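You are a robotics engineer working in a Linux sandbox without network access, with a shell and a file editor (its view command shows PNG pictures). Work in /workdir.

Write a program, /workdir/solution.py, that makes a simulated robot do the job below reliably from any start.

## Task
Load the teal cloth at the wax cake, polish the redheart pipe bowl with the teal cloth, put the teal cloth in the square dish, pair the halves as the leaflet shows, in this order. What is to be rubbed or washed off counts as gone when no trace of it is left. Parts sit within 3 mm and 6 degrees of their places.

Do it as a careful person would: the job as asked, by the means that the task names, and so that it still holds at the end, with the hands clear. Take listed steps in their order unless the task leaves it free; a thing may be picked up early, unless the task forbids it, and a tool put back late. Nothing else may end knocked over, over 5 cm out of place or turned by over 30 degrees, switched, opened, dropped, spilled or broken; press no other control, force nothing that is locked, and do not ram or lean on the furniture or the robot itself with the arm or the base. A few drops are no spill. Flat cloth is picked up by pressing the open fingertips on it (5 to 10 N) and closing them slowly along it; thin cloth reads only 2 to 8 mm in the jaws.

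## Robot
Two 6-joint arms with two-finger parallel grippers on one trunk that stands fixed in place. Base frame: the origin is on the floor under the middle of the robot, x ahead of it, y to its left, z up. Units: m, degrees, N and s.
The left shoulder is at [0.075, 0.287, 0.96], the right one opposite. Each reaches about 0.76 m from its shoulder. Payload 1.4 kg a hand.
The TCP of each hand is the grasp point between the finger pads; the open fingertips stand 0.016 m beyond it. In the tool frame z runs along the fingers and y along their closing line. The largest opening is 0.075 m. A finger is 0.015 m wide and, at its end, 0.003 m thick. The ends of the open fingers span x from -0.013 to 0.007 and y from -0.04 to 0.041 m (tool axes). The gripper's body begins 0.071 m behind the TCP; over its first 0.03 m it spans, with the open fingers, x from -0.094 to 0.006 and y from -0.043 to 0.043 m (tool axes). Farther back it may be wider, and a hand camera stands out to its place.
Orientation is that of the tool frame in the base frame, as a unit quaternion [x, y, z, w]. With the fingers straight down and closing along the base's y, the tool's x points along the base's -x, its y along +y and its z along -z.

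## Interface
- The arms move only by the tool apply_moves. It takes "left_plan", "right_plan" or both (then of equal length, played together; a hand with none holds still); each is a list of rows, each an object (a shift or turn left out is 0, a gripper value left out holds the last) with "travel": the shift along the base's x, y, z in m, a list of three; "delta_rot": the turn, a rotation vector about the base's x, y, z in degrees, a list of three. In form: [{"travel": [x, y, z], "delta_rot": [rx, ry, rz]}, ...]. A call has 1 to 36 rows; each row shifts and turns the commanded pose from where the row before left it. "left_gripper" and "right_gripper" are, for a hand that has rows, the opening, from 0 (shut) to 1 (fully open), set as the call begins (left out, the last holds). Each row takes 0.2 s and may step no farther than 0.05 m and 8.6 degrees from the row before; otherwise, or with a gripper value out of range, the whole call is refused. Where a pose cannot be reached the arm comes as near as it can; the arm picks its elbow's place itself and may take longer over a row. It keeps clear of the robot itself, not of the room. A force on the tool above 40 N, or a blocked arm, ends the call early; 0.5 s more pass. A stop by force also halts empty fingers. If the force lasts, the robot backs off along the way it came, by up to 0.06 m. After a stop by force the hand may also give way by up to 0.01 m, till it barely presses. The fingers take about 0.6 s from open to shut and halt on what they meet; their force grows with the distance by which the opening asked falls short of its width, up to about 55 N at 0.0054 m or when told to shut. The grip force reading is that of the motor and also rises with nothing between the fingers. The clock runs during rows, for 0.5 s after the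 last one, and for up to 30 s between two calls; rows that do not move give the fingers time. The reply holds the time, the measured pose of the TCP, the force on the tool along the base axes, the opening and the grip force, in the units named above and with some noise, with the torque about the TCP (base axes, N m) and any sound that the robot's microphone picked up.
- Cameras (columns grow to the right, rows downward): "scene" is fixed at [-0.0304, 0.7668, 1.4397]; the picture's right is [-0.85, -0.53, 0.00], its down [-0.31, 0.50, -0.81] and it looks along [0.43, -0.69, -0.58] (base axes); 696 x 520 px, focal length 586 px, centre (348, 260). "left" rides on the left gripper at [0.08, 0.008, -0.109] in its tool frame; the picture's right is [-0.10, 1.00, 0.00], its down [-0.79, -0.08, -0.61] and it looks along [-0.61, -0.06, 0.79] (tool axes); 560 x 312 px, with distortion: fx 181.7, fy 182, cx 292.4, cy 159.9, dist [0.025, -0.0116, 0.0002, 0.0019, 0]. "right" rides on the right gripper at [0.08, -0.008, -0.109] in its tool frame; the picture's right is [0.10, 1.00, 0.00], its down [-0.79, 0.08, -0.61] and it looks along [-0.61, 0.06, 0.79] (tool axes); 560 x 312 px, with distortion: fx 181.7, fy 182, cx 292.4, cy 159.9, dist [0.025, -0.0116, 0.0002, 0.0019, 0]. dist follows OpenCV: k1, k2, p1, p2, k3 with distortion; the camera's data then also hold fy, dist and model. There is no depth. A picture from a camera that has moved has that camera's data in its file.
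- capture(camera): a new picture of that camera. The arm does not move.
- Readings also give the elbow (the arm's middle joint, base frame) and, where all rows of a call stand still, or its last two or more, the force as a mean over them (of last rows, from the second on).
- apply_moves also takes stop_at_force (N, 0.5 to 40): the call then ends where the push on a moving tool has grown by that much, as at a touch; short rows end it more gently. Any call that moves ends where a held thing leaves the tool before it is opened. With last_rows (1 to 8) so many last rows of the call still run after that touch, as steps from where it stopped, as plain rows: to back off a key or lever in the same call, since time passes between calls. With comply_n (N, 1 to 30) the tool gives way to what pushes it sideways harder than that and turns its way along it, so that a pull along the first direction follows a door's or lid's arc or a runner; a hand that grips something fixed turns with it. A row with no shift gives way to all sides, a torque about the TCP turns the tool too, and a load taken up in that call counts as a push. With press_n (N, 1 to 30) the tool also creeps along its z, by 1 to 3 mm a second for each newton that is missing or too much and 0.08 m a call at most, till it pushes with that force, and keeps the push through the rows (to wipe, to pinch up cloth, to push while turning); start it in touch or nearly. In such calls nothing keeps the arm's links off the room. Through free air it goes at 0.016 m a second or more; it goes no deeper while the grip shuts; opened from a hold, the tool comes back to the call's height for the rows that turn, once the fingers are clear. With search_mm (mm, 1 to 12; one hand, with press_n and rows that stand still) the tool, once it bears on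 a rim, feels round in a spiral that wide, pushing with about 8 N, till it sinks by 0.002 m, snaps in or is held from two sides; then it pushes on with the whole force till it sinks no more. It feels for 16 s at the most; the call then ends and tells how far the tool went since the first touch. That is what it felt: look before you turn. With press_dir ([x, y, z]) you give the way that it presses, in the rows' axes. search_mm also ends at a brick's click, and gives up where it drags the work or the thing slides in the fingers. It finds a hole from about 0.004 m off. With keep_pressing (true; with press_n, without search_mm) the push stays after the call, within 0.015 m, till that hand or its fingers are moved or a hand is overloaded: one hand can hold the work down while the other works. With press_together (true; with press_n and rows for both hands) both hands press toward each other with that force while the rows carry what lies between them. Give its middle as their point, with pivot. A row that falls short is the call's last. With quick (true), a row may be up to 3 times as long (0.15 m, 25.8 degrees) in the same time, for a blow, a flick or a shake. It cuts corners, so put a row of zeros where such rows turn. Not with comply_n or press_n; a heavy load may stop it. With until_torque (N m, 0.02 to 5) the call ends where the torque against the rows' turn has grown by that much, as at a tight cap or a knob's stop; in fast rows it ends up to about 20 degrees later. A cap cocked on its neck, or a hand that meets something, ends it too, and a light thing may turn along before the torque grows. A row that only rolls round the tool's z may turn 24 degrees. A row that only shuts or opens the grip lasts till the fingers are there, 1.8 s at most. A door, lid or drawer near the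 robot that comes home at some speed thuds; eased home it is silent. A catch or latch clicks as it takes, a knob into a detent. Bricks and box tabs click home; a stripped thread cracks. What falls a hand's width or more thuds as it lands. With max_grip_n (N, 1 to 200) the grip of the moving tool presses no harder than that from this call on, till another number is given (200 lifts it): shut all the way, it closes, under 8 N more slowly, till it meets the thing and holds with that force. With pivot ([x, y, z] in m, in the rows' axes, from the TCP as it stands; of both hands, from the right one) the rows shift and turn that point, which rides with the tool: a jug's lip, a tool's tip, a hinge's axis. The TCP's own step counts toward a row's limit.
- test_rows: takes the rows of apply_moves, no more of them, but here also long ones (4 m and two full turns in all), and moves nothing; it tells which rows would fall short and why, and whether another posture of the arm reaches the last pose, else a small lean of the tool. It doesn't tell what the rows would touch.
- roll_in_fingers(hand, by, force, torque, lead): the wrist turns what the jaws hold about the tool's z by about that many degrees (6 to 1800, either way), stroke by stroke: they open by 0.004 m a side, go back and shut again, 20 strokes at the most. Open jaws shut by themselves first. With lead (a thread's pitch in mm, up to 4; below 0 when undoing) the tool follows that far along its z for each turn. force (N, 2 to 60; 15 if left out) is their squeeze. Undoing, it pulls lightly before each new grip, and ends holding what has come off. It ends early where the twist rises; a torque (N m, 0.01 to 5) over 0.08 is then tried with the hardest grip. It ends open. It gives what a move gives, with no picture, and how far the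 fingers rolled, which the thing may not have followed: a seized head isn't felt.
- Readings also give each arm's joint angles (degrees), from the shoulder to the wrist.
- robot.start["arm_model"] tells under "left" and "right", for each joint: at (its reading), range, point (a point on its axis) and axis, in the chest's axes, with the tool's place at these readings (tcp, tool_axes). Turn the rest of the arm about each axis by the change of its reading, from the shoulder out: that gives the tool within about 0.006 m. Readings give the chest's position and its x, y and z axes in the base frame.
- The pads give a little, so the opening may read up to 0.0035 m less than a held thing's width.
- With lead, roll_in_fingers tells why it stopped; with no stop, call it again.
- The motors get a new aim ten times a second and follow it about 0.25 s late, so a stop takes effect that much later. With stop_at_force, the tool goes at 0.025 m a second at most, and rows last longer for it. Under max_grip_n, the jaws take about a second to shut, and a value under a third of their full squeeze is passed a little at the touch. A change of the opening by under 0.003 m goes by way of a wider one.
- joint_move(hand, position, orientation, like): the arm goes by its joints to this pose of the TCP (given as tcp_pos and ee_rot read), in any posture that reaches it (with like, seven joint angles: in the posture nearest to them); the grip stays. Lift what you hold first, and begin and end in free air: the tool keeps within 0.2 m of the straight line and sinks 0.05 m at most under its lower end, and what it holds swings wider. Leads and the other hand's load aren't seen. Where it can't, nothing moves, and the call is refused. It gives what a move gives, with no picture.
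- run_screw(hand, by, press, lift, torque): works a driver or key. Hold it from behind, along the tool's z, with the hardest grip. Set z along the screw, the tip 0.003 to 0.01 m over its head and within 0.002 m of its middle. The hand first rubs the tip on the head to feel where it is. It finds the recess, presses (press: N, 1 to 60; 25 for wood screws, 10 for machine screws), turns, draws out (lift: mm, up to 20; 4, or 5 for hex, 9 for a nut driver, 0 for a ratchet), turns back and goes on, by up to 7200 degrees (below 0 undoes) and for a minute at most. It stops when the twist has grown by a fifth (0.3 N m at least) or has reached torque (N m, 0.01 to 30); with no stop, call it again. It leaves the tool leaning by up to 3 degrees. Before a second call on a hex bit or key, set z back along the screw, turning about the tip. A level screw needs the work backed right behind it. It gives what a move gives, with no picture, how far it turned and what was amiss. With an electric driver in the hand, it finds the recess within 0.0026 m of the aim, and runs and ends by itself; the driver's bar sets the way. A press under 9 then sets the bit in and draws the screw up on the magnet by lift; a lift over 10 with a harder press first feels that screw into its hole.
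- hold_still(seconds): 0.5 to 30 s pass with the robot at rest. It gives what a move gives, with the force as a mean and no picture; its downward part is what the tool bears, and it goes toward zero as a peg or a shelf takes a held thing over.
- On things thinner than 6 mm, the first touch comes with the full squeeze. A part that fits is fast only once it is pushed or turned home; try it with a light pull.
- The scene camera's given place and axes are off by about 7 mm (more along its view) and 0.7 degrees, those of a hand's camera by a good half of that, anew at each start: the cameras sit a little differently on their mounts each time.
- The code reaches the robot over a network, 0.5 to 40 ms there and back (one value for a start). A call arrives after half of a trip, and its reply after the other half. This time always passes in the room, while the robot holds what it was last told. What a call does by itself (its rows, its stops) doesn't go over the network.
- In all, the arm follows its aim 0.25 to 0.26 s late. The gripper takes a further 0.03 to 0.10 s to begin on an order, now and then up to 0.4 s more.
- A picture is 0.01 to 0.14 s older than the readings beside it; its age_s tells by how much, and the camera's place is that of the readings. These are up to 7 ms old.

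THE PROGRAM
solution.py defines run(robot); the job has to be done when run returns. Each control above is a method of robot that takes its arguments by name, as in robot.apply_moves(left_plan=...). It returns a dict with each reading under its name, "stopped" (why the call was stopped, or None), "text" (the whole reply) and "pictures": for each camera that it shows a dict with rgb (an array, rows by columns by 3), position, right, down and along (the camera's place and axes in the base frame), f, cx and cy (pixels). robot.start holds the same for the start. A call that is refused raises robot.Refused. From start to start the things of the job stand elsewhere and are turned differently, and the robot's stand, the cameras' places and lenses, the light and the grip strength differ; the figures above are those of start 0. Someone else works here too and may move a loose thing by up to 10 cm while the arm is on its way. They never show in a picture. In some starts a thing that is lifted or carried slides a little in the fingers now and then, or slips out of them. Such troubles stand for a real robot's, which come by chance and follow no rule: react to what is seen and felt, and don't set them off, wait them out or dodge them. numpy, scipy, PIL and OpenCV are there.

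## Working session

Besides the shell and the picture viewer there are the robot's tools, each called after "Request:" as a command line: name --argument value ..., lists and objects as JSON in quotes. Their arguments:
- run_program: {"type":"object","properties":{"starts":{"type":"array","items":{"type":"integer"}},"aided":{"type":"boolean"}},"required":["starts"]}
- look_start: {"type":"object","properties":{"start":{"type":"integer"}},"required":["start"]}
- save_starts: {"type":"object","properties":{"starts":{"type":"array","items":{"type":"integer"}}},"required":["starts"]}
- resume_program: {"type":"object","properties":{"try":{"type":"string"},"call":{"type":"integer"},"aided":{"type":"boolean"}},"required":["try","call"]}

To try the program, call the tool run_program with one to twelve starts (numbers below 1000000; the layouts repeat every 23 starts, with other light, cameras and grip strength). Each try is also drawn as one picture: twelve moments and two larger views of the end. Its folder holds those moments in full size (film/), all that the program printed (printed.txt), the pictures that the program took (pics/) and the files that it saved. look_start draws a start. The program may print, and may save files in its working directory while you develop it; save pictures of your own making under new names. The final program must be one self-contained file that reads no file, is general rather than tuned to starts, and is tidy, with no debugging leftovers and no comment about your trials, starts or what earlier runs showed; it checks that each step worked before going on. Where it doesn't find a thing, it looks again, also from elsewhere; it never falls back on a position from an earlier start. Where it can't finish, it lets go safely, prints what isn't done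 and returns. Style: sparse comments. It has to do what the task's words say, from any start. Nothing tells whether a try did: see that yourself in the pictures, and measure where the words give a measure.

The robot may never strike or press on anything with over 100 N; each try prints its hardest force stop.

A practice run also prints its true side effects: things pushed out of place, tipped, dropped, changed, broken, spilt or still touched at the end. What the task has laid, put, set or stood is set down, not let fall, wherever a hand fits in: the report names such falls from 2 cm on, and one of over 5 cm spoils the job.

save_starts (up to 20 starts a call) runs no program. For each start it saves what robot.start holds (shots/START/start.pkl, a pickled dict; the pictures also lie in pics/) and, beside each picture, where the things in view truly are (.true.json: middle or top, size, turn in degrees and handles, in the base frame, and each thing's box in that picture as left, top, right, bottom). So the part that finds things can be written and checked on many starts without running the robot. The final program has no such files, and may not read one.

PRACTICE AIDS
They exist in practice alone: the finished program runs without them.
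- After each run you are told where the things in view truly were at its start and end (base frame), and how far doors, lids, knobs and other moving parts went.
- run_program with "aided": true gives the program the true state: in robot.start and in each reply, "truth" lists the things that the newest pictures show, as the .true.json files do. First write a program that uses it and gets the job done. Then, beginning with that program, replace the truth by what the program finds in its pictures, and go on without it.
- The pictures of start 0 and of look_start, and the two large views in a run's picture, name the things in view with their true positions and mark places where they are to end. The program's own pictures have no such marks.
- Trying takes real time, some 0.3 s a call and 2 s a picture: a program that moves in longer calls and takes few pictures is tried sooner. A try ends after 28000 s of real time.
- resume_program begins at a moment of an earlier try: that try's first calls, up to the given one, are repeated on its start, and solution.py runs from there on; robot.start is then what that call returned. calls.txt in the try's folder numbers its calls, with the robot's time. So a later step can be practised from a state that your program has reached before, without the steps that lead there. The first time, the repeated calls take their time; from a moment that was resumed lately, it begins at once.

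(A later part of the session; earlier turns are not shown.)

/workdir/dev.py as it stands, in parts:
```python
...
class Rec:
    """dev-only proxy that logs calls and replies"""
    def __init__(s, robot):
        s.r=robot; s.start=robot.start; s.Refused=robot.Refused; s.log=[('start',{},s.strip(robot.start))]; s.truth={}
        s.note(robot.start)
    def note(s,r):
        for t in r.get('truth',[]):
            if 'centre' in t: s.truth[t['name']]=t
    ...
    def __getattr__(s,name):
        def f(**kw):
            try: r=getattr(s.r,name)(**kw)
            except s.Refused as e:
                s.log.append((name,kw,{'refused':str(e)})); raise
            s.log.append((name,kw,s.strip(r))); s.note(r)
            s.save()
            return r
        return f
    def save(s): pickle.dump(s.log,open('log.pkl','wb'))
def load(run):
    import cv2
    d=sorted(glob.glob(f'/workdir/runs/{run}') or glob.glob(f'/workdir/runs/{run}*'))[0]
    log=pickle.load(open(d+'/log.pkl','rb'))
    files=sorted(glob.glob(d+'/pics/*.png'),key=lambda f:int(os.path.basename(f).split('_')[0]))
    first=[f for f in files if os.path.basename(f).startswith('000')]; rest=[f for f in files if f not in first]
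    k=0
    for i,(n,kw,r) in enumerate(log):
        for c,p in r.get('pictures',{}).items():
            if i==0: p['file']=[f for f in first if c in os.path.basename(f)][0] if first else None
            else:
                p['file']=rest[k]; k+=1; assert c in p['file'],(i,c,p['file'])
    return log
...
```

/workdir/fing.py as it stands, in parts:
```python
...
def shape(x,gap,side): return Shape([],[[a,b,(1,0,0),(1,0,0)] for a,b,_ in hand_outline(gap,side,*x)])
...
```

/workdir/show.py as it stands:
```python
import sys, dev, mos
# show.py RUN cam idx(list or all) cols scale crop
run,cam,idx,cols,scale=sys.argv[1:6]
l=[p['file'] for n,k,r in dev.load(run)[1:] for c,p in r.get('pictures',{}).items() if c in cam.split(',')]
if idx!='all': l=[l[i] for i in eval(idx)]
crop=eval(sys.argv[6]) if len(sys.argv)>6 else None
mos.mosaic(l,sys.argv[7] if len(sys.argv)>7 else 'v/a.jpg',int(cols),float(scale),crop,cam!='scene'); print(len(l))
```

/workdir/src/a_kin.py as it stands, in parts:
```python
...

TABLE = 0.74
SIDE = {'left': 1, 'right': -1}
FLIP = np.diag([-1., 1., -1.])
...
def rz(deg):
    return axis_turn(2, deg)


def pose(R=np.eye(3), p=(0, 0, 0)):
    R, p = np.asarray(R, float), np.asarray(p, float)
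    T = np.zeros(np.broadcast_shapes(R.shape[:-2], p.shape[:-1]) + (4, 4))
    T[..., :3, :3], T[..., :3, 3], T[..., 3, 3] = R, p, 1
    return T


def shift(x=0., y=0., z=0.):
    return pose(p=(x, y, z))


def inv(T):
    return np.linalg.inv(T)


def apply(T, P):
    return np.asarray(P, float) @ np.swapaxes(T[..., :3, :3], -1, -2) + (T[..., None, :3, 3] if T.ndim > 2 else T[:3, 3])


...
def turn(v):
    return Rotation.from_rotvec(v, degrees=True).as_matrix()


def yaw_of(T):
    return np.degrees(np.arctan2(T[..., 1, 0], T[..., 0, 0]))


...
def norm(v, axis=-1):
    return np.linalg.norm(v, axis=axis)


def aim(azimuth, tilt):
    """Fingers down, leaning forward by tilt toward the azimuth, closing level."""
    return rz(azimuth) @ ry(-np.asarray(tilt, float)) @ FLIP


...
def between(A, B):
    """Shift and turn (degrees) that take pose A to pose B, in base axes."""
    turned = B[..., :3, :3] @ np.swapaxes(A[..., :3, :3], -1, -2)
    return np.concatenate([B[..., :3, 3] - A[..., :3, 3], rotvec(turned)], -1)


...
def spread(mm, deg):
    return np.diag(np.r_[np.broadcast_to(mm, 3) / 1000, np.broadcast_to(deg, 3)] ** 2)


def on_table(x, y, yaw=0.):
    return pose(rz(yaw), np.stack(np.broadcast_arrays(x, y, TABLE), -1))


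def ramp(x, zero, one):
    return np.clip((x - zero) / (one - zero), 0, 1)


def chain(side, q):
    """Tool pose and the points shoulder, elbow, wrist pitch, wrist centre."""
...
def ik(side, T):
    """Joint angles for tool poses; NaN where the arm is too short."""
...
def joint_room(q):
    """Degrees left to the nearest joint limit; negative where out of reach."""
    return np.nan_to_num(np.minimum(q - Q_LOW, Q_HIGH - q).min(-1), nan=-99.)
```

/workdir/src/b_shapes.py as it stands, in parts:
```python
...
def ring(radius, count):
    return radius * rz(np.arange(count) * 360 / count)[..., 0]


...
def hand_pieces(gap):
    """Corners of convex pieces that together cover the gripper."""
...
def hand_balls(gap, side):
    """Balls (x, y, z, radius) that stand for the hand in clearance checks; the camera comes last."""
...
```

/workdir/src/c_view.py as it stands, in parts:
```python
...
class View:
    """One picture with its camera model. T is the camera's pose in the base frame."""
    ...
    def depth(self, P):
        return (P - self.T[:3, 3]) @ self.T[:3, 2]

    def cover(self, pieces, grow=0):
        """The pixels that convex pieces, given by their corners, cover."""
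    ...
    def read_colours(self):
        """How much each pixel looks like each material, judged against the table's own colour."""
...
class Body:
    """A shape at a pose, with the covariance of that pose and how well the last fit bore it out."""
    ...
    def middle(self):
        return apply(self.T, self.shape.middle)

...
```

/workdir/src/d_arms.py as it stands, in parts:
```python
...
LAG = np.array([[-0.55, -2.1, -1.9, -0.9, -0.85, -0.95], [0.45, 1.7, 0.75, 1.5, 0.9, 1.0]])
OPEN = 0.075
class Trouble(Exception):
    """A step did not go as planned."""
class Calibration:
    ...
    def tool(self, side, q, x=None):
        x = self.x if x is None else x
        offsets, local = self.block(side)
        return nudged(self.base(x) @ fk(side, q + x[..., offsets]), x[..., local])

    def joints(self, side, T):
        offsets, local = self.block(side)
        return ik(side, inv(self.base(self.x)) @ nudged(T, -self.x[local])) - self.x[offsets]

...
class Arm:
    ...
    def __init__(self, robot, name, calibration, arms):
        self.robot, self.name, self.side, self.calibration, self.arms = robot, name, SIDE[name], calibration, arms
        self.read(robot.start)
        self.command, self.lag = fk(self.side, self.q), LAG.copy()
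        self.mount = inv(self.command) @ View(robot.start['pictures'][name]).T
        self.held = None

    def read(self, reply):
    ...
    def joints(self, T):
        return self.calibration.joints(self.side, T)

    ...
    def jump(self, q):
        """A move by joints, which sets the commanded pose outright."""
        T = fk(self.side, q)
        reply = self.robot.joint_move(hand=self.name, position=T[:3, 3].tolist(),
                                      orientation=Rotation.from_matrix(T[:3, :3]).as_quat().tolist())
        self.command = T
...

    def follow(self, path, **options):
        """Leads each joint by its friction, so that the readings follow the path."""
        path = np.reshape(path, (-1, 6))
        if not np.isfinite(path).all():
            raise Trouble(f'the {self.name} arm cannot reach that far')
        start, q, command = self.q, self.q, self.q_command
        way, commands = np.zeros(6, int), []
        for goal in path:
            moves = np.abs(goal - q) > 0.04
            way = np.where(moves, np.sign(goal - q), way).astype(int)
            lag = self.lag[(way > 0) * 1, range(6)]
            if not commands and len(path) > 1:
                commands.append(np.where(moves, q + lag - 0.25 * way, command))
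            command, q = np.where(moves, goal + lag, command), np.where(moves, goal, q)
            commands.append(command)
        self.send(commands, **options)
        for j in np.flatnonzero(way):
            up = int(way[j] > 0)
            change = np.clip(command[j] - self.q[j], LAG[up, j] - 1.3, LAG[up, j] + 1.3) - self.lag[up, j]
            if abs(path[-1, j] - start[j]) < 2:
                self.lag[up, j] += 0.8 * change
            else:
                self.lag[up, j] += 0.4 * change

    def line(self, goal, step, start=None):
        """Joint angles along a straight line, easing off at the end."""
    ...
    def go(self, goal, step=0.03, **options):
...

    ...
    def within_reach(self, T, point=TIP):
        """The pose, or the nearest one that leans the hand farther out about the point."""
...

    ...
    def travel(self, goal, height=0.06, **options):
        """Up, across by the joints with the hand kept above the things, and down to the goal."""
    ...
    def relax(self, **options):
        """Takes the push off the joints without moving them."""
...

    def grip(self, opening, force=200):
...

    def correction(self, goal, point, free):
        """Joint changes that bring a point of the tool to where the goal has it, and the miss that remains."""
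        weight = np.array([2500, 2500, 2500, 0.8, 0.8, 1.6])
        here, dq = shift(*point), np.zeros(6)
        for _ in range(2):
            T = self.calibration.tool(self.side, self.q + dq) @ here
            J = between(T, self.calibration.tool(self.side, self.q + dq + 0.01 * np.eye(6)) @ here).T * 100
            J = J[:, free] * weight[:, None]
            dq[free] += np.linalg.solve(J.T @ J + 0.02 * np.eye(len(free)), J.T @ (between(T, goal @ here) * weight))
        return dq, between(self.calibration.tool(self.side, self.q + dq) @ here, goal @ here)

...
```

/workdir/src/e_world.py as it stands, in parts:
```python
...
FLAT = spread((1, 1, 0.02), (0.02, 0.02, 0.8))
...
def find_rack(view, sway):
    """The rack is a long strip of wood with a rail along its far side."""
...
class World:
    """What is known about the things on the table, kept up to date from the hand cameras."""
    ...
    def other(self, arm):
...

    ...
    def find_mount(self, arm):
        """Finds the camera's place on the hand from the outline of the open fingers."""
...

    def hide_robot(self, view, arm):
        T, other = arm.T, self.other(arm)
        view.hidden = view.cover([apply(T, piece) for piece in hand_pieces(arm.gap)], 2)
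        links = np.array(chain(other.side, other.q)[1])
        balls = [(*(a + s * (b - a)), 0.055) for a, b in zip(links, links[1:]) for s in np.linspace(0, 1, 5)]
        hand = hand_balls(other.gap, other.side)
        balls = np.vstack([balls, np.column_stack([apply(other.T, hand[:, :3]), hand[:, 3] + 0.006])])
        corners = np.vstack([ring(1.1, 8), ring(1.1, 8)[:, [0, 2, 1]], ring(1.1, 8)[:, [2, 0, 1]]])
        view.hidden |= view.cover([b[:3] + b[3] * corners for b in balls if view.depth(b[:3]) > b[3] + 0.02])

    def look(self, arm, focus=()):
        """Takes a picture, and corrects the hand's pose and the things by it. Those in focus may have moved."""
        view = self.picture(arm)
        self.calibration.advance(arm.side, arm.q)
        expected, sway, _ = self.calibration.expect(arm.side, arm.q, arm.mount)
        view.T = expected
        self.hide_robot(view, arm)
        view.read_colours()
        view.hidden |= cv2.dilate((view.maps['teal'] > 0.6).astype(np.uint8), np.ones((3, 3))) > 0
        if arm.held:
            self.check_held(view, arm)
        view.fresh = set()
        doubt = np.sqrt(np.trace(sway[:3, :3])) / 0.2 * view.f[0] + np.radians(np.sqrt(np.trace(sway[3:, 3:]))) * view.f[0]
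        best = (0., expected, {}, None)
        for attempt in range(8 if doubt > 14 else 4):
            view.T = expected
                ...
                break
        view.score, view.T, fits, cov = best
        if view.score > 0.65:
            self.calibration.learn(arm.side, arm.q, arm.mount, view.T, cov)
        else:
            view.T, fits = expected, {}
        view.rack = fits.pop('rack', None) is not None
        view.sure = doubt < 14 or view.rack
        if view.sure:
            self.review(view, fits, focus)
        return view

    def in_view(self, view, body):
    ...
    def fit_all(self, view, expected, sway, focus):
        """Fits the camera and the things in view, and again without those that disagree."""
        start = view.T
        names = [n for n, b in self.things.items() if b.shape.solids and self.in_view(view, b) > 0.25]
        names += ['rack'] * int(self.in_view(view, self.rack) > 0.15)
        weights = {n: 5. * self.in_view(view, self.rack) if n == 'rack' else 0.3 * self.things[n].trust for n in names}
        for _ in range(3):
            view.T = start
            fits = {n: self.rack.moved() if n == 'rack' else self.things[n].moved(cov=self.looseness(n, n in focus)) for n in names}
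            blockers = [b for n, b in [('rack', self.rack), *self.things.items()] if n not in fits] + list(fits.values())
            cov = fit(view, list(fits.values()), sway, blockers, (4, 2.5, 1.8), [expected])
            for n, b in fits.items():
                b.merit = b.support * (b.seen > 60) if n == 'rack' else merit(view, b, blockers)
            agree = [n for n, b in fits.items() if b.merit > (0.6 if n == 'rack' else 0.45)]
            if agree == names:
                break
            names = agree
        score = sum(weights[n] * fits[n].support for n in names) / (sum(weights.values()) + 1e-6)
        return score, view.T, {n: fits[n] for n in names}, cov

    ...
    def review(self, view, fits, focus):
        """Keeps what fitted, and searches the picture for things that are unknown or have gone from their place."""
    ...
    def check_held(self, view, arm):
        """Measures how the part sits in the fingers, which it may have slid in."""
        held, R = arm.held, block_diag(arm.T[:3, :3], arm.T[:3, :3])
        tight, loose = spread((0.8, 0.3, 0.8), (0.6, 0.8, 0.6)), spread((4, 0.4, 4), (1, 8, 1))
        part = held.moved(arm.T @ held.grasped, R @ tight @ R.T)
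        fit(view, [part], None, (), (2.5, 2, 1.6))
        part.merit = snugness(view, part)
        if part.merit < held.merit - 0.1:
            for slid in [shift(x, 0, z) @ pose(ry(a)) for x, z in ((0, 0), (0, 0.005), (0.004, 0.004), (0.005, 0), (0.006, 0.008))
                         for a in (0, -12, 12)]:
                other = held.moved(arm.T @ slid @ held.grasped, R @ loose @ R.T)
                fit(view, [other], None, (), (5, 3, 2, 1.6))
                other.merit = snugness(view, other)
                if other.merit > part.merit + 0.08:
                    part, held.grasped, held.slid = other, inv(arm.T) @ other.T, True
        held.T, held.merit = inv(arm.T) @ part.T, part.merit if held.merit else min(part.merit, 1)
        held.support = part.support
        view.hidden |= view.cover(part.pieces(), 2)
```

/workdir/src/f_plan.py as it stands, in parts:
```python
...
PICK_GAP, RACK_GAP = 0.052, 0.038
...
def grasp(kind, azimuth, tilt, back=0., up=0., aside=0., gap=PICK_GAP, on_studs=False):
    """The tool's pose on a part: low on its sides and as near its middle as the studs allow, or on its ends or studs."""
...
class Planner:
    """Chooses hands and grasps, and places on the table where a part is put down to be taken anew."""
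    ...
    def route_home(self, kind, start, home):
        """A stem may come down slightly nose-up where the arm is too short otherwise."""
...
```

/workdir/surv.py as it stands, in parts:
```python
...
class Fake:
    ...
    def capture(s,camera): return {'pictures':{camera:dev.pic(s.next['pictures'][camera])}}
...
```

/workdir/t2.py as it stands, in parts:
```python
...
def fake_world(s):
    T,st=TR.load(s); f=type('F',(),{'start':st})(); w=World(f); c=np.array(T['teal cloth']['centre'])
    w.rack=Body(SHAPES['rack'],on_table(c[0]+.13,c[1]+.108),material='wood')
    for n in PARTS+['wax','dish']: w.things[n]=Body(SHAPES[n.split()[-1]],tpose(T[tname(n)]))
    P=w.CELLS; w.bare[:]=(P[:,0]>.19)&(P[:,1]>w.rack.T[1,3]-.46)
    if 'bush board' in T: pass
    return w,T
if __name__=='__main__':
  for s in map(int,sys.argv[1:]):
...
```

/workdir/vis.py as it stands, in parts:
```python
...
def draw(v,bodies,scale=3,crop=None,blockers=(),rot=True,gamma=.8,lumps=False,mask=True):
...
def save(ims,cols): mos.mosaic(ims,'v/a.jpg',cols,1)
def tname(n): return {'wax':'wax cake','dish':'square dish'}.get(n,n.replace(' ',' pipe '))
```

```bash
cd /workdir && python3 - <<'E'
s=open('src/d_arms.py').read()
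s=s.replace("def follow(self, path, **options):","def follow(self, path, touching=False, **options):")
s=s.replace('''        for j in np.flatnonzero(way):
            up = int(way[j] > 0)
            change = np.clip(command[j] - self.q[j], LAG[up, j] - 1.3, LAG[up, j] + 1.3) - self.lag[up, j]
            if abs(path[-1, j] - start[j]) < 2:
                self.lag[up, j] += 0.8 * change
            else:
                self.lag[up, j] += 0.4 * change
''','''        for j in np.flatnonzero(way * (not touching)):
            up = int(way[j] > 0)
            lead = np.clip(command[j] - self.q[j], LAG[up, j] - 1.3, LAG[up, j] + 1.3)
            self.lag[up, j] += (lead - self.lag[up, j]) * (0.8 if abs(path[-1, j] - start[j]) < 2 else 0.4)
''')
a=s.index("    def correction")
s=s[:a]+'''    def miss(self, goal, point, q=None):
        here = self.calibration.tool(self.side, self.q if q is None else q)
        return between(here @ shift(*point), goal @ shift(*point))

    def correction(self, goal, point, within, free):
        """Joint angles that bring a point of the tool nearest to where the goal has it."""
        q = self.q.copy()
        for _ in range(2):
            miss = self.miss(goal, point, q)
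            J = ((miss - self.miss(goal, point, q + 0.01 * np.eye(6))) * 100 / within).T[:, free]
            q[free] += np.linalg.solve(J.T @ J + 0.03 * np.eye(len(free)), J.T @ (miss / within))
        return q

    def settle(self, goal, point, mm, deg, tries=4):
        """Small steps onto the goal. Shoulder and elbow move in jerks, so they are left alone where possible."""
        goal, within = self.within_reach(goal, point), np.sqrt(np.diag(spread(mm, deg)))
        for step in range(tries):
            if np.abs(self.miss(goal, point) / within).max() < 1:
                return step
            for free in ([0, 3, 4, 5], [0, 1, 3, 4, 5], [0, 1, 2, 3, 4, 5]):
                q = self.correction(goal, point, within, free)
                if np.abs(self.miss(goal, point, q) / within).max() < 0.7:
                    break
            self.follow(q)
        return tries
'''
open('src/d_arms.py','w').write(s)
s=open('src/e_world.py').read()
s=s.replace("held.T, held.merit = inv(arm.T) @ part.T, part.merit if held.merit else min(part.merit, 1)\n        held.support = part.support\n","held.T, held.merit = inv(arm.T) @ part.T, part.merit\n")
s=s.replace("part, held.grasped, held.slid = other, inv(arm.T) @ other.T, True","part, held.grasped = other, inv(arm.T) @ other.T\n                    trace('slid', between(held.T, held.grasped), other.merit)  # dev")
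s=s.replace("        if view.sure:\n            self.review(view, fits, focus)\n","        if view.sure:\n            self.review(view, fits, focus)\n        snap(self, view, arm)  # dev\n")
open('src/e_world.py','w').write(s)
s=open('src/a_kin.py').read()
s=s.replace("TABLE = 0.74\n","from hooks import trace, snap, true  # dev\n\nTABLE = 0.74\n",1)
open('src/a_kin.py','w').write(s)
E
cat > src/hooks.py <<'E'
"""dev-only tracing; the build strips every line that ends in '# dev'"""
import numpy as np, pickle, os
S={'rec':None,'f':None,'n':0}
def fmt(a):
    if isinstance(a,np.ndarray):
        a=a.astype(float)
        if a.shape==(6,): a=a*[1e3,1e3,1e3,1,1,1]
        return '['+' '.join(f'{x:.1f}' for x in a.ravel())+']'
    return f'{a:.2f}' if isinstance(a,(float,np.floating)) else str(a)
def trace(*a):
    r=S['rec']
    if r is None: return
    if S['f'] is None: S['f']=open('trace.txt','w')
    S['f'].write(f"{len(r.log)-1} p{S['n']} t{r.t:.0f} "+' '.join(fmt(x) for x in a)+'\n'); S['f'].flush()
def snap(w,v,arm):
    r=S['rec']
    if r is None: return
    S['n']+=1
    r.snaps.append(dict(call=len(r.log)-1,T=v.T,arm=arm.name,score=v.score,fresh=set(v.fresh),hidden=np.packbits(v.hidden),rack=w.rack.T,tool=arm.T,mount=arm.mount,
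        things={n:(b.T,b.support,b.merit,b.trust) for n,b in w.things.items()},held=arm.held and hasattr(arm.held,'grasped') and (arm.held.name,arm.T@arm.held.T,arm.held.merit)))
def true(name):
    r=S['rec']; t=r and r.truth.get({'wax':'wax cake','dish':'square dish'}.get(name,name.replace(' ',' pipe ')))
    if not t: return ''
    c=np.array(r.first['teal cloth']['centre'])+(.130,.108,0)
    return f"TRUE {np.round((np.array(t['centre'])-c)*1e3-(0,0,-2),1).tolist()} {t.get('yaw')} {t.get('tilt','')}"
E
cat > src/g_hands.py <<'E'
from f_plan import *

GRIP = 25
SURVEY = ((0.42, -25, 0.93, 32), (0.53, -28, 0.88, 35), (0.52, -8, 0.88, 35), (0.40, 15, 0.89, 15),
          (0.26, -5, 0.90, 5), (0.27, -55, 0.90, 5), (0.40, -50, 0.90, 20))


def polar(side, radius, outward, z, tilt):
    """A pose by its distance from the shoulder and its angle away from the robot's middle."""
    R = rz(side * outward)
    return pose(aim(side * outward, tilt), (0.06, 0.3 * side, z) + radius * R[:, 0])


def parked(side):
    return pose(aim(0, 10), (0.27, 0.38 * side, 0.93))


def hover(T):
    return shift(*(0.055 * UP - 0.03 * T[:3, 2] * (1, 1, 0))) @ T


class Hands(World):
    """Looking, picking up and setting down."""

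    def park(self, arm):
        if norm(arm.T[:3, 3] - parked(arm.side)[:3, 3]) > 0.05:
            arm.travel(parked(arm.side), 0.075)

    def begin(self):
        for arm in self.arms:
            arm.jump(ik(arm.side, parked(arm.side)))
        view = View(self.robot.capture(camera='scene')['pictures']['scene'])
        view.read_colours()
        rack = find_rack(view, spread(7, 0.6))
        trace('rack', rack.T[:3, 3] * 1e3, rack.merit)  # dev
        self.rack = rack.moved(cov=spread(0.01, 0.01))
        for arm in self.arms:
            mounted = False
            for place in SURVEY:
                arm.travel(polar(arm.side, *place))
                mounted = mounted or self.find_mount(arm)
                view = self.look(arm)
                trace(arm.name, 'survey', mounted, view.rack, view.score)  # dev
            self.park(arm)

    def viewpoint(self, arm, point, veer=0):
        """A pose from which the hand's camera sees a point of the table just below the fingers."""
        azimuth = np.degrees(np.arctan2(point[1] - 0.3 * arm.side, point[0] - 0.06)) + veer
        tilts = np.arange(5., 48, 3)
        R = aim(azimuth, tilts)
        eye = np.r_[point[:2], TABLE + 0.175] - np.outer(0.17 * np.tan(np.radians(tilts + 20)), rz(azimuth)[:, 0])
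        poses = pose(R, eye - R @ arm.mount[:3, 3])
        fine = (joint_room(arm.joints(poses)) > 8) & (poses[:, 0, 3] > 0.25)
        return poses[fine.argmax()] if fine.any() else None

    def look_at(self, point, focus, veer=0):
        for arm in sorted(self.arms, key=lambda a: (a.held is not None, -a.side * point[1])):
            T = self.viewpoint(arm, point, veer)
            if T is not None:
                self.park(self.other(arm))
                arm.travel(T, opening=None if arm.held else OPEN)
                return self.look(arm, focus)

    def sight(self, arm, name):
        return name in self.look(arm, [name]).fresh

    def reach_for(self, arm, name, grasp):
        """Brings the open fingers round a part in steps, with a look after each."""
        self.park(self.other(arm))
        planned = self.things[name].T
        arm.travel(hover(planned @ grasp.T), opening=OPEN)
        if not self.sight(arm, name):
            raise Trouble(f'the {name} is not where it was')
        for height in (0.028, 0.) if grasp.gap >= PICK_GAP else (0.028, 0.014, 0.):
            moved = between(planned, self.things[name].T)
            if norm(moved[:3]) > 0.012 or norm(moved[3:]) > 12:
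                raise Trouble(f'the {name} has moved')
            arm.go(shift(z=height) @ self.things[name].T @ grasp.T, 0.012, opening=grasp.gap)
            for _ in range(3):
                seen = self.sight(arm, name)
                if name not in self.things or not seen and height > 0.02 and self.things[name].trust < 0.4:
                    raise Trouble(f'the {name} is not where it was')
                goal = shift(z=height) @ self.things[name].T @ grasp.T
                trace('reach', height, seen, self.things[name].merit, arm.miss(goal, TIP))  # dev
                across = 1.5 if grasp.gap >= PICK_GAP else 0.8
                if arm.settle(goal, TIP, (across, across, 4 if height else 1.5), 2.5) == 0 or grasp.gap >= PICK_GAP:
                    break
        if norm(arm.miss(goal, TIP)[:3]) > 0.004:
            raise Trouble(f'the fingers did not get round the {name}')

    def pick(self, arm, name, grasp):
        self.reach_for(arm, name, grasp)
        arm.grip(0, GRIP)
        trace('shut', arm.gap * 1e3)  # dev
        if abs(arm.gap + 0.001 - grasp.width) > 0.003:
            raise Trouble(f'the grip on the {name} is not square')
        self.sight(arm, name)
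        part = self.things.pop(name)
        T = inv(arm.T) @ part.T
        trace('in hand', between(inv(grasp.T), T))  # dev
        axis = T[:3, np.abs(T[1, :3]).argmax()]
        T[:3, :3] = turn(np.degrees(np.cross(axis, (0, np.sign(axis[1]), 0)))) @ T[:3, :3]
        T[1, 3] -= apply(T, (0, 0, part.shape.middle[2]))[1]
        arm.held = Body(part.shape, T, material=part.material)
        arm.held.name, arm.held.grasped, arm.held.width = name, T, arm.gap

    def watch(self, arm):
        """A look with a part in the hand."""
        name = arm.held.name
        if abs(arm.gap - arm.held.width) > 0.01:
            raise Trouble(f'the {name} slipped out of the fingers')
        return self.look(arm)

    def carry(self, arm, place):
        self.park(self.other(arm))
        arm.travel(place @ inv(arm.held.T), 0.065)
        self.watch(arm)

    def bring(self, arm, place, step=0.01, **options):
        arm.follow(arm.line(arm.within_reach(place @ inv(arm.held.T), arm.held.T[:3, 3]), step), **options)
        self.watch(arm)

    def off(self, arm, place):
        """How the held part lies in the frame of its place."""
        return between(np.eye(4), inv(place) @ arm.T @ arm.held.T)

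    def height_over(self, arm, place):
        return apply(inv(place) @ arm.T @ arm.held.T, arm.held.shape.points)[:, 2].min()

    def release(self, arm, T, gap):
        held, arm.held = arm.held, None
        self.things[held.name] = part = held.moved(T, 4 * FLAT)
        part.trust = 0.8
        arm.relax(rest=4, opening=gap)
        arm.go(shift(z=0.03) @ arm.T, 0.012)
        self.sight(arm, held.name)

    def put_down(self, arm, place, gap):
        self.carry(arm, shift(z=0.035) @ place)
        self.bring(arm, shift(z=0.006) @ place)
        for _ in range(3):
            height = self.height_over(arm, place)
            trace('down', self.off(arm, place), height * 1e3, arm.held.merit)  # dev
            if height < 0.0012:
                break
            arm.go(shift(z=-height - 0.0015) @ arm.T, 0.004, touching=True)
            self.watch(arm)
        T = arm.T @ arm.held.T
        self.release(arm, on_table(T[0, 3], T[1, 3], yaw_of(T)), gap)

    def align_over(self, arm, home, back, height, mm):
        """Holds the part square over its home, a little short of the rail."""
        place = shift(z=height) @ shift(*-back * self.rack.T[:3, 0]) @ home
        self.bring(arm, place, 0.008)
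        for _ in range(4):
            trace('over', height * 1e3, self.off(arm, place), arm.held.merit)  # dev
            if arm.settle(place @ inv(arm.held.T), arm.held.T[:3, 3], mm, (1.5, 1.5, 0.6 * mm[1] / 0.35), 2) == 0:
                return
            self.watch(arm)

    def sink(self, arm, depth, sideways=0.):
        point = arm.held.T[:3, 3]
        goal = shift(0, sideways, -depth) @ arm.T
        q = arm.correction(goal, point, np.sqrt(np.diag(spread(0.3, (1.5, 1.5, 0.5)))), [0, 1, 3, 4, 5])
        arm.follow(np.linspace(arm.q, q, 5)[1:], touching=True)
        self.watch(arm)

    def seat_bowl(self, arm, home):
        self.carry(arm, shift(-0.008, 0, 0.035) @ home)
        self.align_over(arm, home, 0.005, 0.014, (2, 1.2, 4))
        for attempt in range(4):
            self.align_over(arm, home, 0.0002, POCKET_DEPTH + 0.003, (0.5, 0.35, 1.8))
            self.sink(arm, self.off(arm, home)[2] + 0.002)
            trace('sunk', self.off(arm, home), arm.force)  # dev
            if self.off(arm, home)[2] > 0.0015:
                self.sink(arm, self.off(arm, home)[2] + 0.002)
                trace('sunk', self.off(arm, home), arm.force)  # dev
            if self.off(arm, home)[2] < 0.002:
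                break
        self.release(arm, home, RACK_GAP)

    def seat_stem(self, arm, home):
        self.carry(arm, shift(-0.006, 0, 0.025) @ home)
        self.align_over(arm, home, 0.003, 0.011, (2, 1.2, 4))
        self.align_over(arm, home, 0.0003, 0.004, (0.7, 0.5, 2))
        for _ in range(3):
            self.sink(arm, self.height_over(arm, home) + 0.001)
            trace('sunk', self.off(arm, home), self.height_over(arm, home) * 1e3, arm.force)  # dev
            if self.height_over(arm, home) < 0.001:
                break
        self.release(arm, home, RACK_GAP)

    def home(self, name):
        wood, kind = name.split()
        return self.rack.T @ POCKETS[wood] @ (SEAT if kind == 'stem' else np.eye(4))

    def planner(self, name):
        return Planner(self, [name, name.replace('stem', 'bowl')])

    def pair(self, name):
        kind, home = name.split()[1], self.home(name)
        for _ in range(4):
            leg = self.planner(name).route_home(kind, self.things[name].T, home)
            trace('LEG', name, leg.arm.name, leg.last, leg.cost, 'tilt', np.degrees(np.arccos(-leg.grasp.T[2, 2])), 'gap', leg.grasp.gap * 1e3, leg.place[:2, 3] * 1e3, yaw_of(leg.place))  # dev
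            if not np.isfinite(leg.cost):
                raise Trouble(f'no hand can reach the {name}')
            self.pick(leg.arm, name, leg.grasp)
            if leg.last:
                (self.seat_bowl if kind == 'bowl' else self.seat_stem)(leg.arm, home)
                trace('DONE', name, between(home, self.things[name].T), self.things[name].merit, true(name))  # dev
                return
            self.put_down(leg.arm, leg.place, leg.grasp.gap)
E
python3 - <<'E'
s=open('/workdir/dev.py').read()
s=s.replace("s.truth={}\n        s.note(robot.start)","s.truth={}; s.snaps=[]; s.t=0\n        s.note(robot.start); s.first=dict(s.truth)\n        import hooks; hooks.S['rec']=s")
s=s.replace("s.note(r)\n            s.save()","s.note(r); s.t=r.get('t',s.t)\n            if len(s.log)%40==0: s.save()")
s=s.replace("def save(s): pickle.dump(s.log,open('log.pkl','wb'))","def save(s):\n        import gzip\n        pickle.dump(s.log,open('log.pkl','wb')); pickle.dump(s.snaps,gzip.open('snaps.pkl.gz','wb',1))")
open('/workdir/dev.py','w').write(s)
E
python3 -c "
import json;print([t for t in json.load(open('/workdir/shots/0/pics/000_scene.true.json'))['things'] if 'holly' in t['name']])"
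cat > solution.py <<'E'
import sys; sys.path[:0]=['/workdir','/workdir/src']
import dev
from g_hands import *
def run(robot):
    r=dev.Rec(robot); w=Hands(r)
    try:
        w.begin()
        for n in ('ebony bowl','boxwood bowl','holly bowl','ebony stem','boxwood stem'):
            w.pair(n)
        for a in w.arms: w.park(a)
    except Trouble as e: print(e)
    finally: r.save()
E
```

```text
[{'name': 'holly pipe bowl', 'centre': [0.591, 0.424, 0.757], 'size': [0.045, 0.034, 0.035], 'yaw': 133.0, 'tilt': 0, 'foot_top_z': [0.74, 0.775], 'box': [112, 366, 137, 405]}, {'name': 'holly pipe stem', 'centre': [0.523, -0.109, 0.745], 'size': [0.045, 0.034, 0.022], 'yaw': 5.0, 'tilt': 15, 'foot_top_z': [0.728, 0.761], 'box': [330, 230, 355, 248]}]
```

Request:
run_program --starts '[0]' --aided true

```text
start 0: the program ran to its end; ended at 93 s after 37 calls; force stops 0; side effects: none; picture: runs/011_start0/film.png
truly, at the start (base frame, m): teal cloth middle [0.455, 0.002, 0.742], its own corners [[0.408, 0.049, 0.742], [0.417, -0.05, 0.742], [0.501, -0.044, 0.742], [0.492, 0.055, 0.742]], 100% lying open; wax cake middle [0.429, -0.115, 0.755], turned 23.0 degrees; redheart pipe bowl middle [0.343, -0.306, 0.757], turned -136.0 degrees; square dish top [0.27, -0.134, 0.744], turned -99.0 degrees; boxwood pipe bowl middle [0.445, 0.311, 0.757], turned -57.0 degrees; boxwood pipe stem middle [0.55, -0.263, 0.745], turned -21.0 degrees; purpleheart pipe bowl middle [0.504, 0.418, 0.757], turned 29.0 degrees; purpleheart pipe stem middle [0.598, -0.115, 0.745], turned -29.0 degrees; holly pipe bowl middle [0.591, 0.424, 0.757], turned 133.0 degrees; holly pipe stem middle [0.523, -0.109, 0.745], turned 5.0 degrees; ebony pipe bowl middle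 [0.407, 0.244, 0.757], turned 2.0 degrees; ebony pipe stem middle [0.632, -0.183, 0.745], turned 20.0 degrees; redheart pipe stem middle [0.519, -0.185, 0.745], turned 17.0 degrees; square dish middle [0.27, -0.134, 0.748], turned -99.0 degrees
truly, at the end (base frame, m): teal cloth middle [0.455, 0.002, 0.742], its own corners [[0.408, 0.049, 0.742], [0.417, -0.05, 0.742], [0.501, -0.044, 0.742], [0.492, 0.055, 0.742]], 100% lying open; wax cake middle [0.429, -0.115, 0.755], turned 23.0 degrees; redheart pipe bowl middle [0.343, -0.306, 0.757], turned -136.0 degrees; square dish top [0.27, -0.134, 0.744], turned -99.0 degrees; boxwood pipe bowl middle [0.445, 0.311, 0.757], turned -57.0 degrees; boxwood pipe stem middle [0.55, -0.263, 0.745], turned -21.0 degrees; purpleheart pipe bowl middle [0.504, 0.418, 0.757], turned 29.0 degrees; purpleheart pipe stem middle [0.598, -0.115, 0.745], turned -29.0 degrees; holly pipe bowl middle [0.591, 0.424, 0.757], turned 133.0 degrees; holly pipe stem middle [0.523, -0.109, 0.745], turned 5.0 degrees; ebony pipe bowl middle [0.407, 0.244, 0.757], turned 2.0 degrees; ebony pipe stem middle [0.632, -0.183, 0.745], turned 20.0 degrees; redheart pipe stem middle [0.519, -0.185, 0.745], turned 17.0 degrees; small drill bush middle [0.425, 0.489, 0.758], turned -90.0 degrees; small drill bush middle [0.465, 0.489, 0.758], turned -90.0 degrees; large drill bush middle [0.515, 0.485, 0.758], turned -90.0 degrees
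the ebony bowl has moved
```

```bash
cd /workdir && cat runs/011_start0/trace.txt
```

```text
3 p0 t2 rack [640.3 132.9 739.9] 0.19
6 p1 t6 left survey True True 0.72
8 p2 t11 left survey True False 0.00
10 p3 t17 left survey True False 0.00
12 p4 t24 left survey True False 0.00
14 p5 t30 left survey True False 0.00
16 p6 t37 left survey True False 0.00
18 p7 t41 left survey True False 0.00
22 p8 t52 right survey True False 0.04
24 p9 t59 right survey True False 0.00
26 p10 t64 right survey True False 0.00
28 p11 t68 right survey True False 0.00
30 p12 t73 right survey True False 0.05
32 p13 t79 right survey True False 0.00
34 p14 t82 right survey True False 0.00
35 p14 t90 LEG ebony bowl left True 11.49 tilt 38.00 gap 52.00 [665.0 76.4] 23.66
```

```bash
cd /workdir && python3 show.py 011 scene all 1 1.2
```

```text
1
```

View /workdir/v/a.jpg

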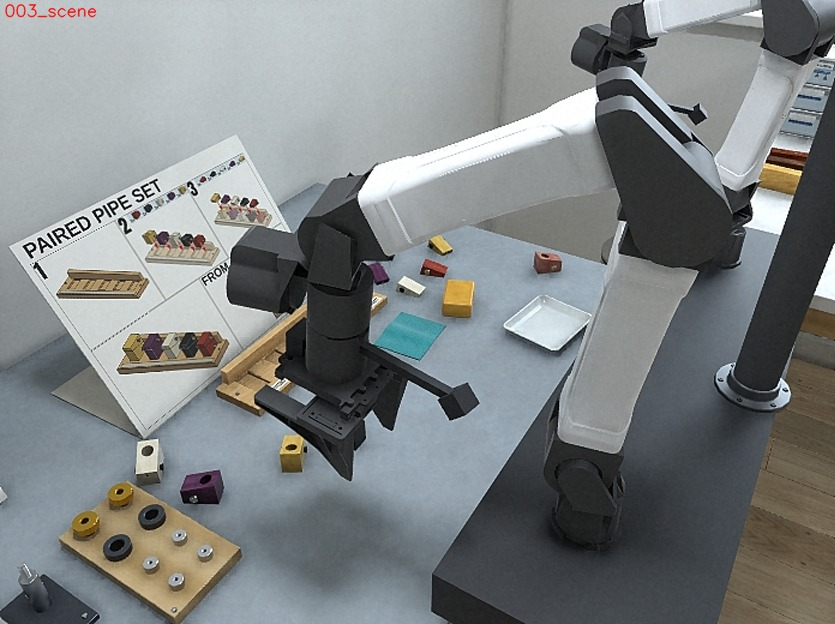

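```bash
cd /workdir && python3 - <<'E'
s=open('src/e_world.py').read()
a=s.index("    def hide_robot"); b=s.index("    def look(")
s=s[:a]+'''    def hide_arm(self, view, arm):
        links = np.array(chain(arm.side, arm.q)[1])
        balls = [(*(a + s * (b - a)), 0.05) for a, b in zip(links, links[1:]) for s in np.linspace(0, 1, 7)]
        hand = hand_balls(arm.gap, arm.side)
        balls = np.vstack([balls, np.column_stack([apply(arm.T, hand[:, :3]), hand[:, 3] + 0.006])])
        corners = np.vstack([ring(1.1, 8), ring(1.1, 8)[:, [0, 2, 1]], ring(1.1, 8)[:, [2, 0, 1]]])
        view.hidden |= view.cover([b[:3] + b[3] * corners for b in balls if view.depth(b[:3]) > b[3] + 0.02])

    def overview(self, picture):
        """The rack as the scene camera shows it past the arms."""
        view = View(picture)
        for arm in self.arms:
            self.hide_arm(view, arm)
        view.read_colours()
        return find_rack(view, spread(7, 0.6))

'''+s[b:]
s=s.replace("        self.hide_robot(view, arm)\n","        view.hidden = view.cover([apply(arm.T, piece) for piece in hand_pieces(arm.gap)], 2)\n        self.hide_arm(view, self.other(arm))\n")
s=s.replace('''        score = sum(weights[n] * fits[n].support for n in names) / (sum(weights.values()) + 1e-6)
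''','''        surprise = between(expected, view.T) @ inv(sway) @ between(expected, view.T)
        score = sum(weights[n] * fits[n].support for n in names) / (sum(weights.values()) + 1e-6) * ramp(surprise, 150, 50)
''')
open('src/e_world.py','w').write(s)
s=open('src/g_hands.py').read()
a=s.index("    def begin"); b=s.index("        for arm in self.arms:\n            mounted")
s=s[:a]+'''    def begin(self):
        racks = [self.overview(self.robot.start['pictures']['scene'])]
        for arm in self.arms:
            arm.jump(ik(arm.side, parked(arm.side)))
        for outward in (45, 15, -30):
            if max(rack.merit for rack in racks) < 0.7:
                for arm in self.arms:
                    arm.travel(polar(arm.side, 0.22, outward, 0.95, 10))
                racks.append(self.overview(self.robot.capture(camera='scene')['pictures']['scene']))
        rack = max(racks, key=lambda rack: rack.merit)
        trace('rack', rack.T[:3, 3] * 1e3, [round(r.merit, 2) for r in racks])  # dev
        if rack.merit < 0.45:
            raise Trouble('the rack was not found')
        self.rack = rack.moved(cov=spread(0.01, 0.01))
'''+s[b:].replace("            mounted = False\n","            self.park(self.other(arm))\n            mounted = False\n")
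open('src/g_hands.py','w').write(s)
E
cat > t1.py <<'E'
from vis import *
o=[]
for s in range(23):
    T,st=TR.load(s); w=World(type('F',(),{'start':st})()); r=w.overview(st['pictures']['scene']); c=np.array(T['teal cloth']['centre'])
    o.append(f"{s}: {norm(r.T[:2,3]-c[:2]-(.130,.108))*1e3:.0f}mm {yaw_of(r.T):.0f} m{r.merit:.2f} cam{np.round(st['pictures']['scene']['position'],1)[:2]}")
print(' | '.join(o))
E
python3 t1.py
```

```text
0: 13mm 0 m0.95 cam[-0.   0.8] | 1: 20mm 0 m0.92 cam[ 0.  -1.3] | 2: 7mm 0 m0.88 cam[ 0.1 -1.1] | 3: 19mm -0 m0.93 cam[0.1 1.1] | 4: 12mm -0 m0.94 cam[0.2 0.7] | 5: 25mm -3 m0.39 cam[-0.3 -1.2] | 6: 19mm 1 m0.91 cam[0.4 0.6] | 7: 12mm 0 m0.93 cam[0.1 1.1] | 8: 5mm 1 m0.49 cam[-0.1 -1. ] | 9: 20mm 0 m0.90 cam[ 0.2 -1. ] | 10: 4mm -0 m0.91 cam[0.1 0.9] | 11: 18mm 1 m0.92 cam[0.4 0.7] | 12: 14mm 0 m0.91 cam[0.3 0.8] | 13: 13mm -0 m0.90 cam[0.2 0.6] | 14: 48mm -0 m0.66 cam[ 0.1 -0.9] | 15: 6mm 0 m0.90 cam[0.4 0.6] | 16: 12mm -3 m0.54 cam[ 0.2 -0.6] | 17: 11mm -1 m0.93 cam[-0.2  1.2] | 18: 6mm 0 m0.90 cam[ 0.1 -0.7] | 19: 13mm -0 m0.91 cam[ 0.1 -0.8] | 20: 5mm -0 m0.92 cam[0.2 1. ] | 21: 3mm 0 m0.91 cam[ 0.1 -1.1] | 22: 9mm 0 m0.92 cam[0.2 0.6]
```

Request:
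run_program --starts '[0]' --aided true

```text
start 0: the program ran to its end; ended at 116 s after 72 calls; force stops 0; side effects: none; picture: runs/012_start0/film.png
truly, at the start (base frame, m): teal cloth middle [0.455, 0.002, 0.742], its own corners [[0.408, 0.049, 0.742], [0.417, -0.05, 0.742], [0.501, -0.044, 0.742], [0.492, 0.055, 0.742]], 100% lying open; wax cake middle [0.429, -0.115, 0.755], turned 23.0 degrees; redheart pipe bowl middle [0.343, -0.306, 0.757], turned -136.0 degrees; square dish top [0.27, -0.134, 0.744], turned -99.0 degrees; boxwood pipe bowl middle [0.445, 0.311, 0.757], turned -57.0 degrees; boxwood pipe stem middle [0.55, -0.263, 0.745], turned -21.0 degrees; purpleheart pipe bowl middle [0.504, 0.418, 0.757], turned 29.0 degrees; purpleheart pipe stem middle [0.598, -0.115, 0.745], turned -29.0 degrees; holly pipe bowl middle [0.591, 0.424, 0.757], turned 133.0 degrees; holly pipe stem middle [0.523, -0.109, 0.745], turned 5.0 degrees; ebony pipe bowl middle [0.407, 0.244, 0.757], turned 2.0 degrees; ebony pipe stem middle [0.632, -0.183, 0.745], turned 20.0 degrees; redheart pipe stem middle [0.519, -0.185, 0.745], turned 17.0 degrees; square dish middle [0.27, -0.134, 0.748], turned -99.0 degrees
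truly, at the end (base frame, m): teal cloth middle [0.455, 0.002, 0.742], its own corners [[0.408, 0.049, 0.742], [0.417, -0.05, 0.742], [0.501, -0.044, 0.742], [0.492, 0.055, 0.742]], 100% lying open; wax cake middle [0.429, -0.115, 0.755], turned 23.0 degrees; redheart pipe bowl middle [0.343, -0.306, 0.757], turned -136.0 degrees; square dish top [0.27, -0.134, 0.744], turned -99.0 degrees; boxwood pipe bowl middle [0.431, 0.401, 0.757], turned -61.0 degrees; boxwood pipe stem middle [0.55, -0.263, 0.745], turned -21.0 degrees; purpleheart pipe bowl middle [0.504, 0.418, 0.757], turned 29.0 degrees; purpleheart pipe stem middle [0.598, -0.115, 0.745], turned -29.0 degrees; holly pipe bowl middle [0.591, 0.424, 0.757], turned 133.0 degrees; holly pipe stem middle [0.523, -0.109, 0.745], turned 5.0 degrees; ebony pipe bowl middle [0.585, 0.047, 0.767], turned 0.0 degrees; ebony pipe stem middle [0.632, -0.183, 0.745], turned 20.0 degrees; redheart pipe stem middle [0.519, -0.185, 0.745], turned 17.0 degrees; small drill bush middle [0.425, 0.489, 0.758], turned -90.0 degrees; small drill bush middle [0.465, 0.489, 0.758], turned -90.0 degrees; large drill bush middle [0.515, 0.485, 0.758], turned -90.0 degrees
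the boxwood bowl is not where it was
```

```bash
cd /workdir && cat runs/012_start0/trace.txt
```

```text
2 p0 t3 rack [592.9 99.9 740.0] [np.float64(0.95)]
5 p1 t6 left survey True True 0.87
7 p2 t11 left survey True True 0.82
9 p3 t15 left survey True True 0.83
11 p4 t20 left survey True True 0.71
13 p5 t25 left survey True True 0.91
15 p6 t30 left survey True True 0.81
17 p7 t34 left survey True True 0.86
21 p8 t43 right survey True True 0.85
23 p9 t46 right survey True True 0.87
25 p10 t49 right survey True True 0.86
27 p11 t52 right survey True False 0.81
29 p12 t54 right survey True True 0.86
31 p13 t58 right survey True True 0.89
33 p14 t60 right survey True True 0.83
34 p14 t64 LEG ebony bowl left True 11.49 tilt 38.00 gap 52.00 [593.2 38.1] 0.24
38 p16 t69 reach 0.03 True 0.99 [-0.6 2.9 -1.7 0.1 0.4 0.4]
41 p17 t74 reach 0.00 True 0.99 [1.6 -2.3 -0.8 0.1 0.0 -0.4]
43 p17 t78 shut 25.70
44 p18 t78 in hand [0.9 0.5 -0.1 -0.2 0.6 0.0]
49 p20 t88 over 14.00 [0.7 -0.4 0.9 -0.4 -0.2 -0.2] 0.98
51 p21 t91 over 7.00 [-4.4 0.6 -2.3 0.4 0.5 -0.1] 0.84
54 p22 t93 over 7.00 [0.4 -0.7 -1.2 0.1 -0.3 0.2] 0.80
57 p23 t96 over 7.00 [-0.0 0.6 -1.1 0.6 -0.1 0.0] 0.75
60 p24 t99 over 7.00 [0.2 0.6 -1.2 0.7 -0.2 0.0] 0.73
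64 p26 t103 sunk [0.3 -0.1 3.2 0.7 0.2 0.1] [-14.2 9.9 4.7]
66 p27 t105 sunk [-1.0 0.5 -1.5 0.8 0.8 0.1] [-9.2 6.3 4.2]
69 p28 t110 DONE ebony bowl [-0.6 -0.0 -0.9 -0.1 0.4 -0.1] 0.58 TRUE [0.0, -63.0, 27.0] 0.0 0
69 p28 t110 LEG boxwood bowl left True 11.48 tilt 45.00 gap 52.00 [592.4 223.8] 0.24
```

```bash
cd /workdir && ls runs | tail -3 && wc -l src/*.py
cat > sn.py <<'E'
"""sn.py RUN picture-numbers [cols scale crop]: overlays of the program's own fits"""
from vis import *
import gzip,pickle
def snaps(run):
    d=sorted(glob.glob(f'/workdir/runs/{run}') or glob.glob(f'/workdir/runs/{run}*'))[0]
    return dev.load(run),pickle.load(gzip.open(d+'/snaps.pkl.gz'))
def view_of(log,s):
    v=View(dev.pic(log[s['call']][2]['pictures'][s['arm']])); v.T=s['T']; v.hidden=np.unpackbits(s['hidden']).reshape(v.hidden.shape)>0; return v
def overlay(log,s,k,scale=1,crop=None,marks=True):
    v=view_of(log,s); B=[Body(SHAPES['rack'],s['rack'])]; B[0].support=1
    for n,(T,su,m,t) in s['things'].items():
        b=Body(SHAPES[n.split()[-1]],T); b.support=float(n in s['fresh']); B.append(b)
    if s['held']:
        b=Body(SHAPES[s['held'][0].split()[-1]],s['held'][1]); b.support=s['held'][2]; B.append(b); v.hidden[:]=False
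    im=draw(v,B if marks else [],scale,crop,B,mask=False); cv2.putText(im,f"p{k} {s['arm'][0]} {s['score']:.2f}",(4,18),0,.6,(0,0,255),2); return im
if __name__=='__main__':
    a=sys.argv; log,S=snaps(a[1]); crop=eval(a[5]) if len(a)>5 else None
    save([overlay(log,S[abs(k)-1],abs(k),float(a[4]) if len(a)>4 else 1,crop,k>0) for k in eval(a[2])],int(a[3]) if len(a)>3 else 3)
E
python3 sn.py 012 "[20,24,27,-20,-24,-27]" 3 3 "(190,60,390,200)"
```

```text
010_start0
011_start0
012_start0
  152 src/a_kin.py
  148 src/b_shapes.py
  230 src/c_view.py
  232 src/d_arms.py
  358 src/e_world.py
  135 src/f_plan.py
  219 src/g_hands.py
   25 src/hooks.py
 1499 total
```

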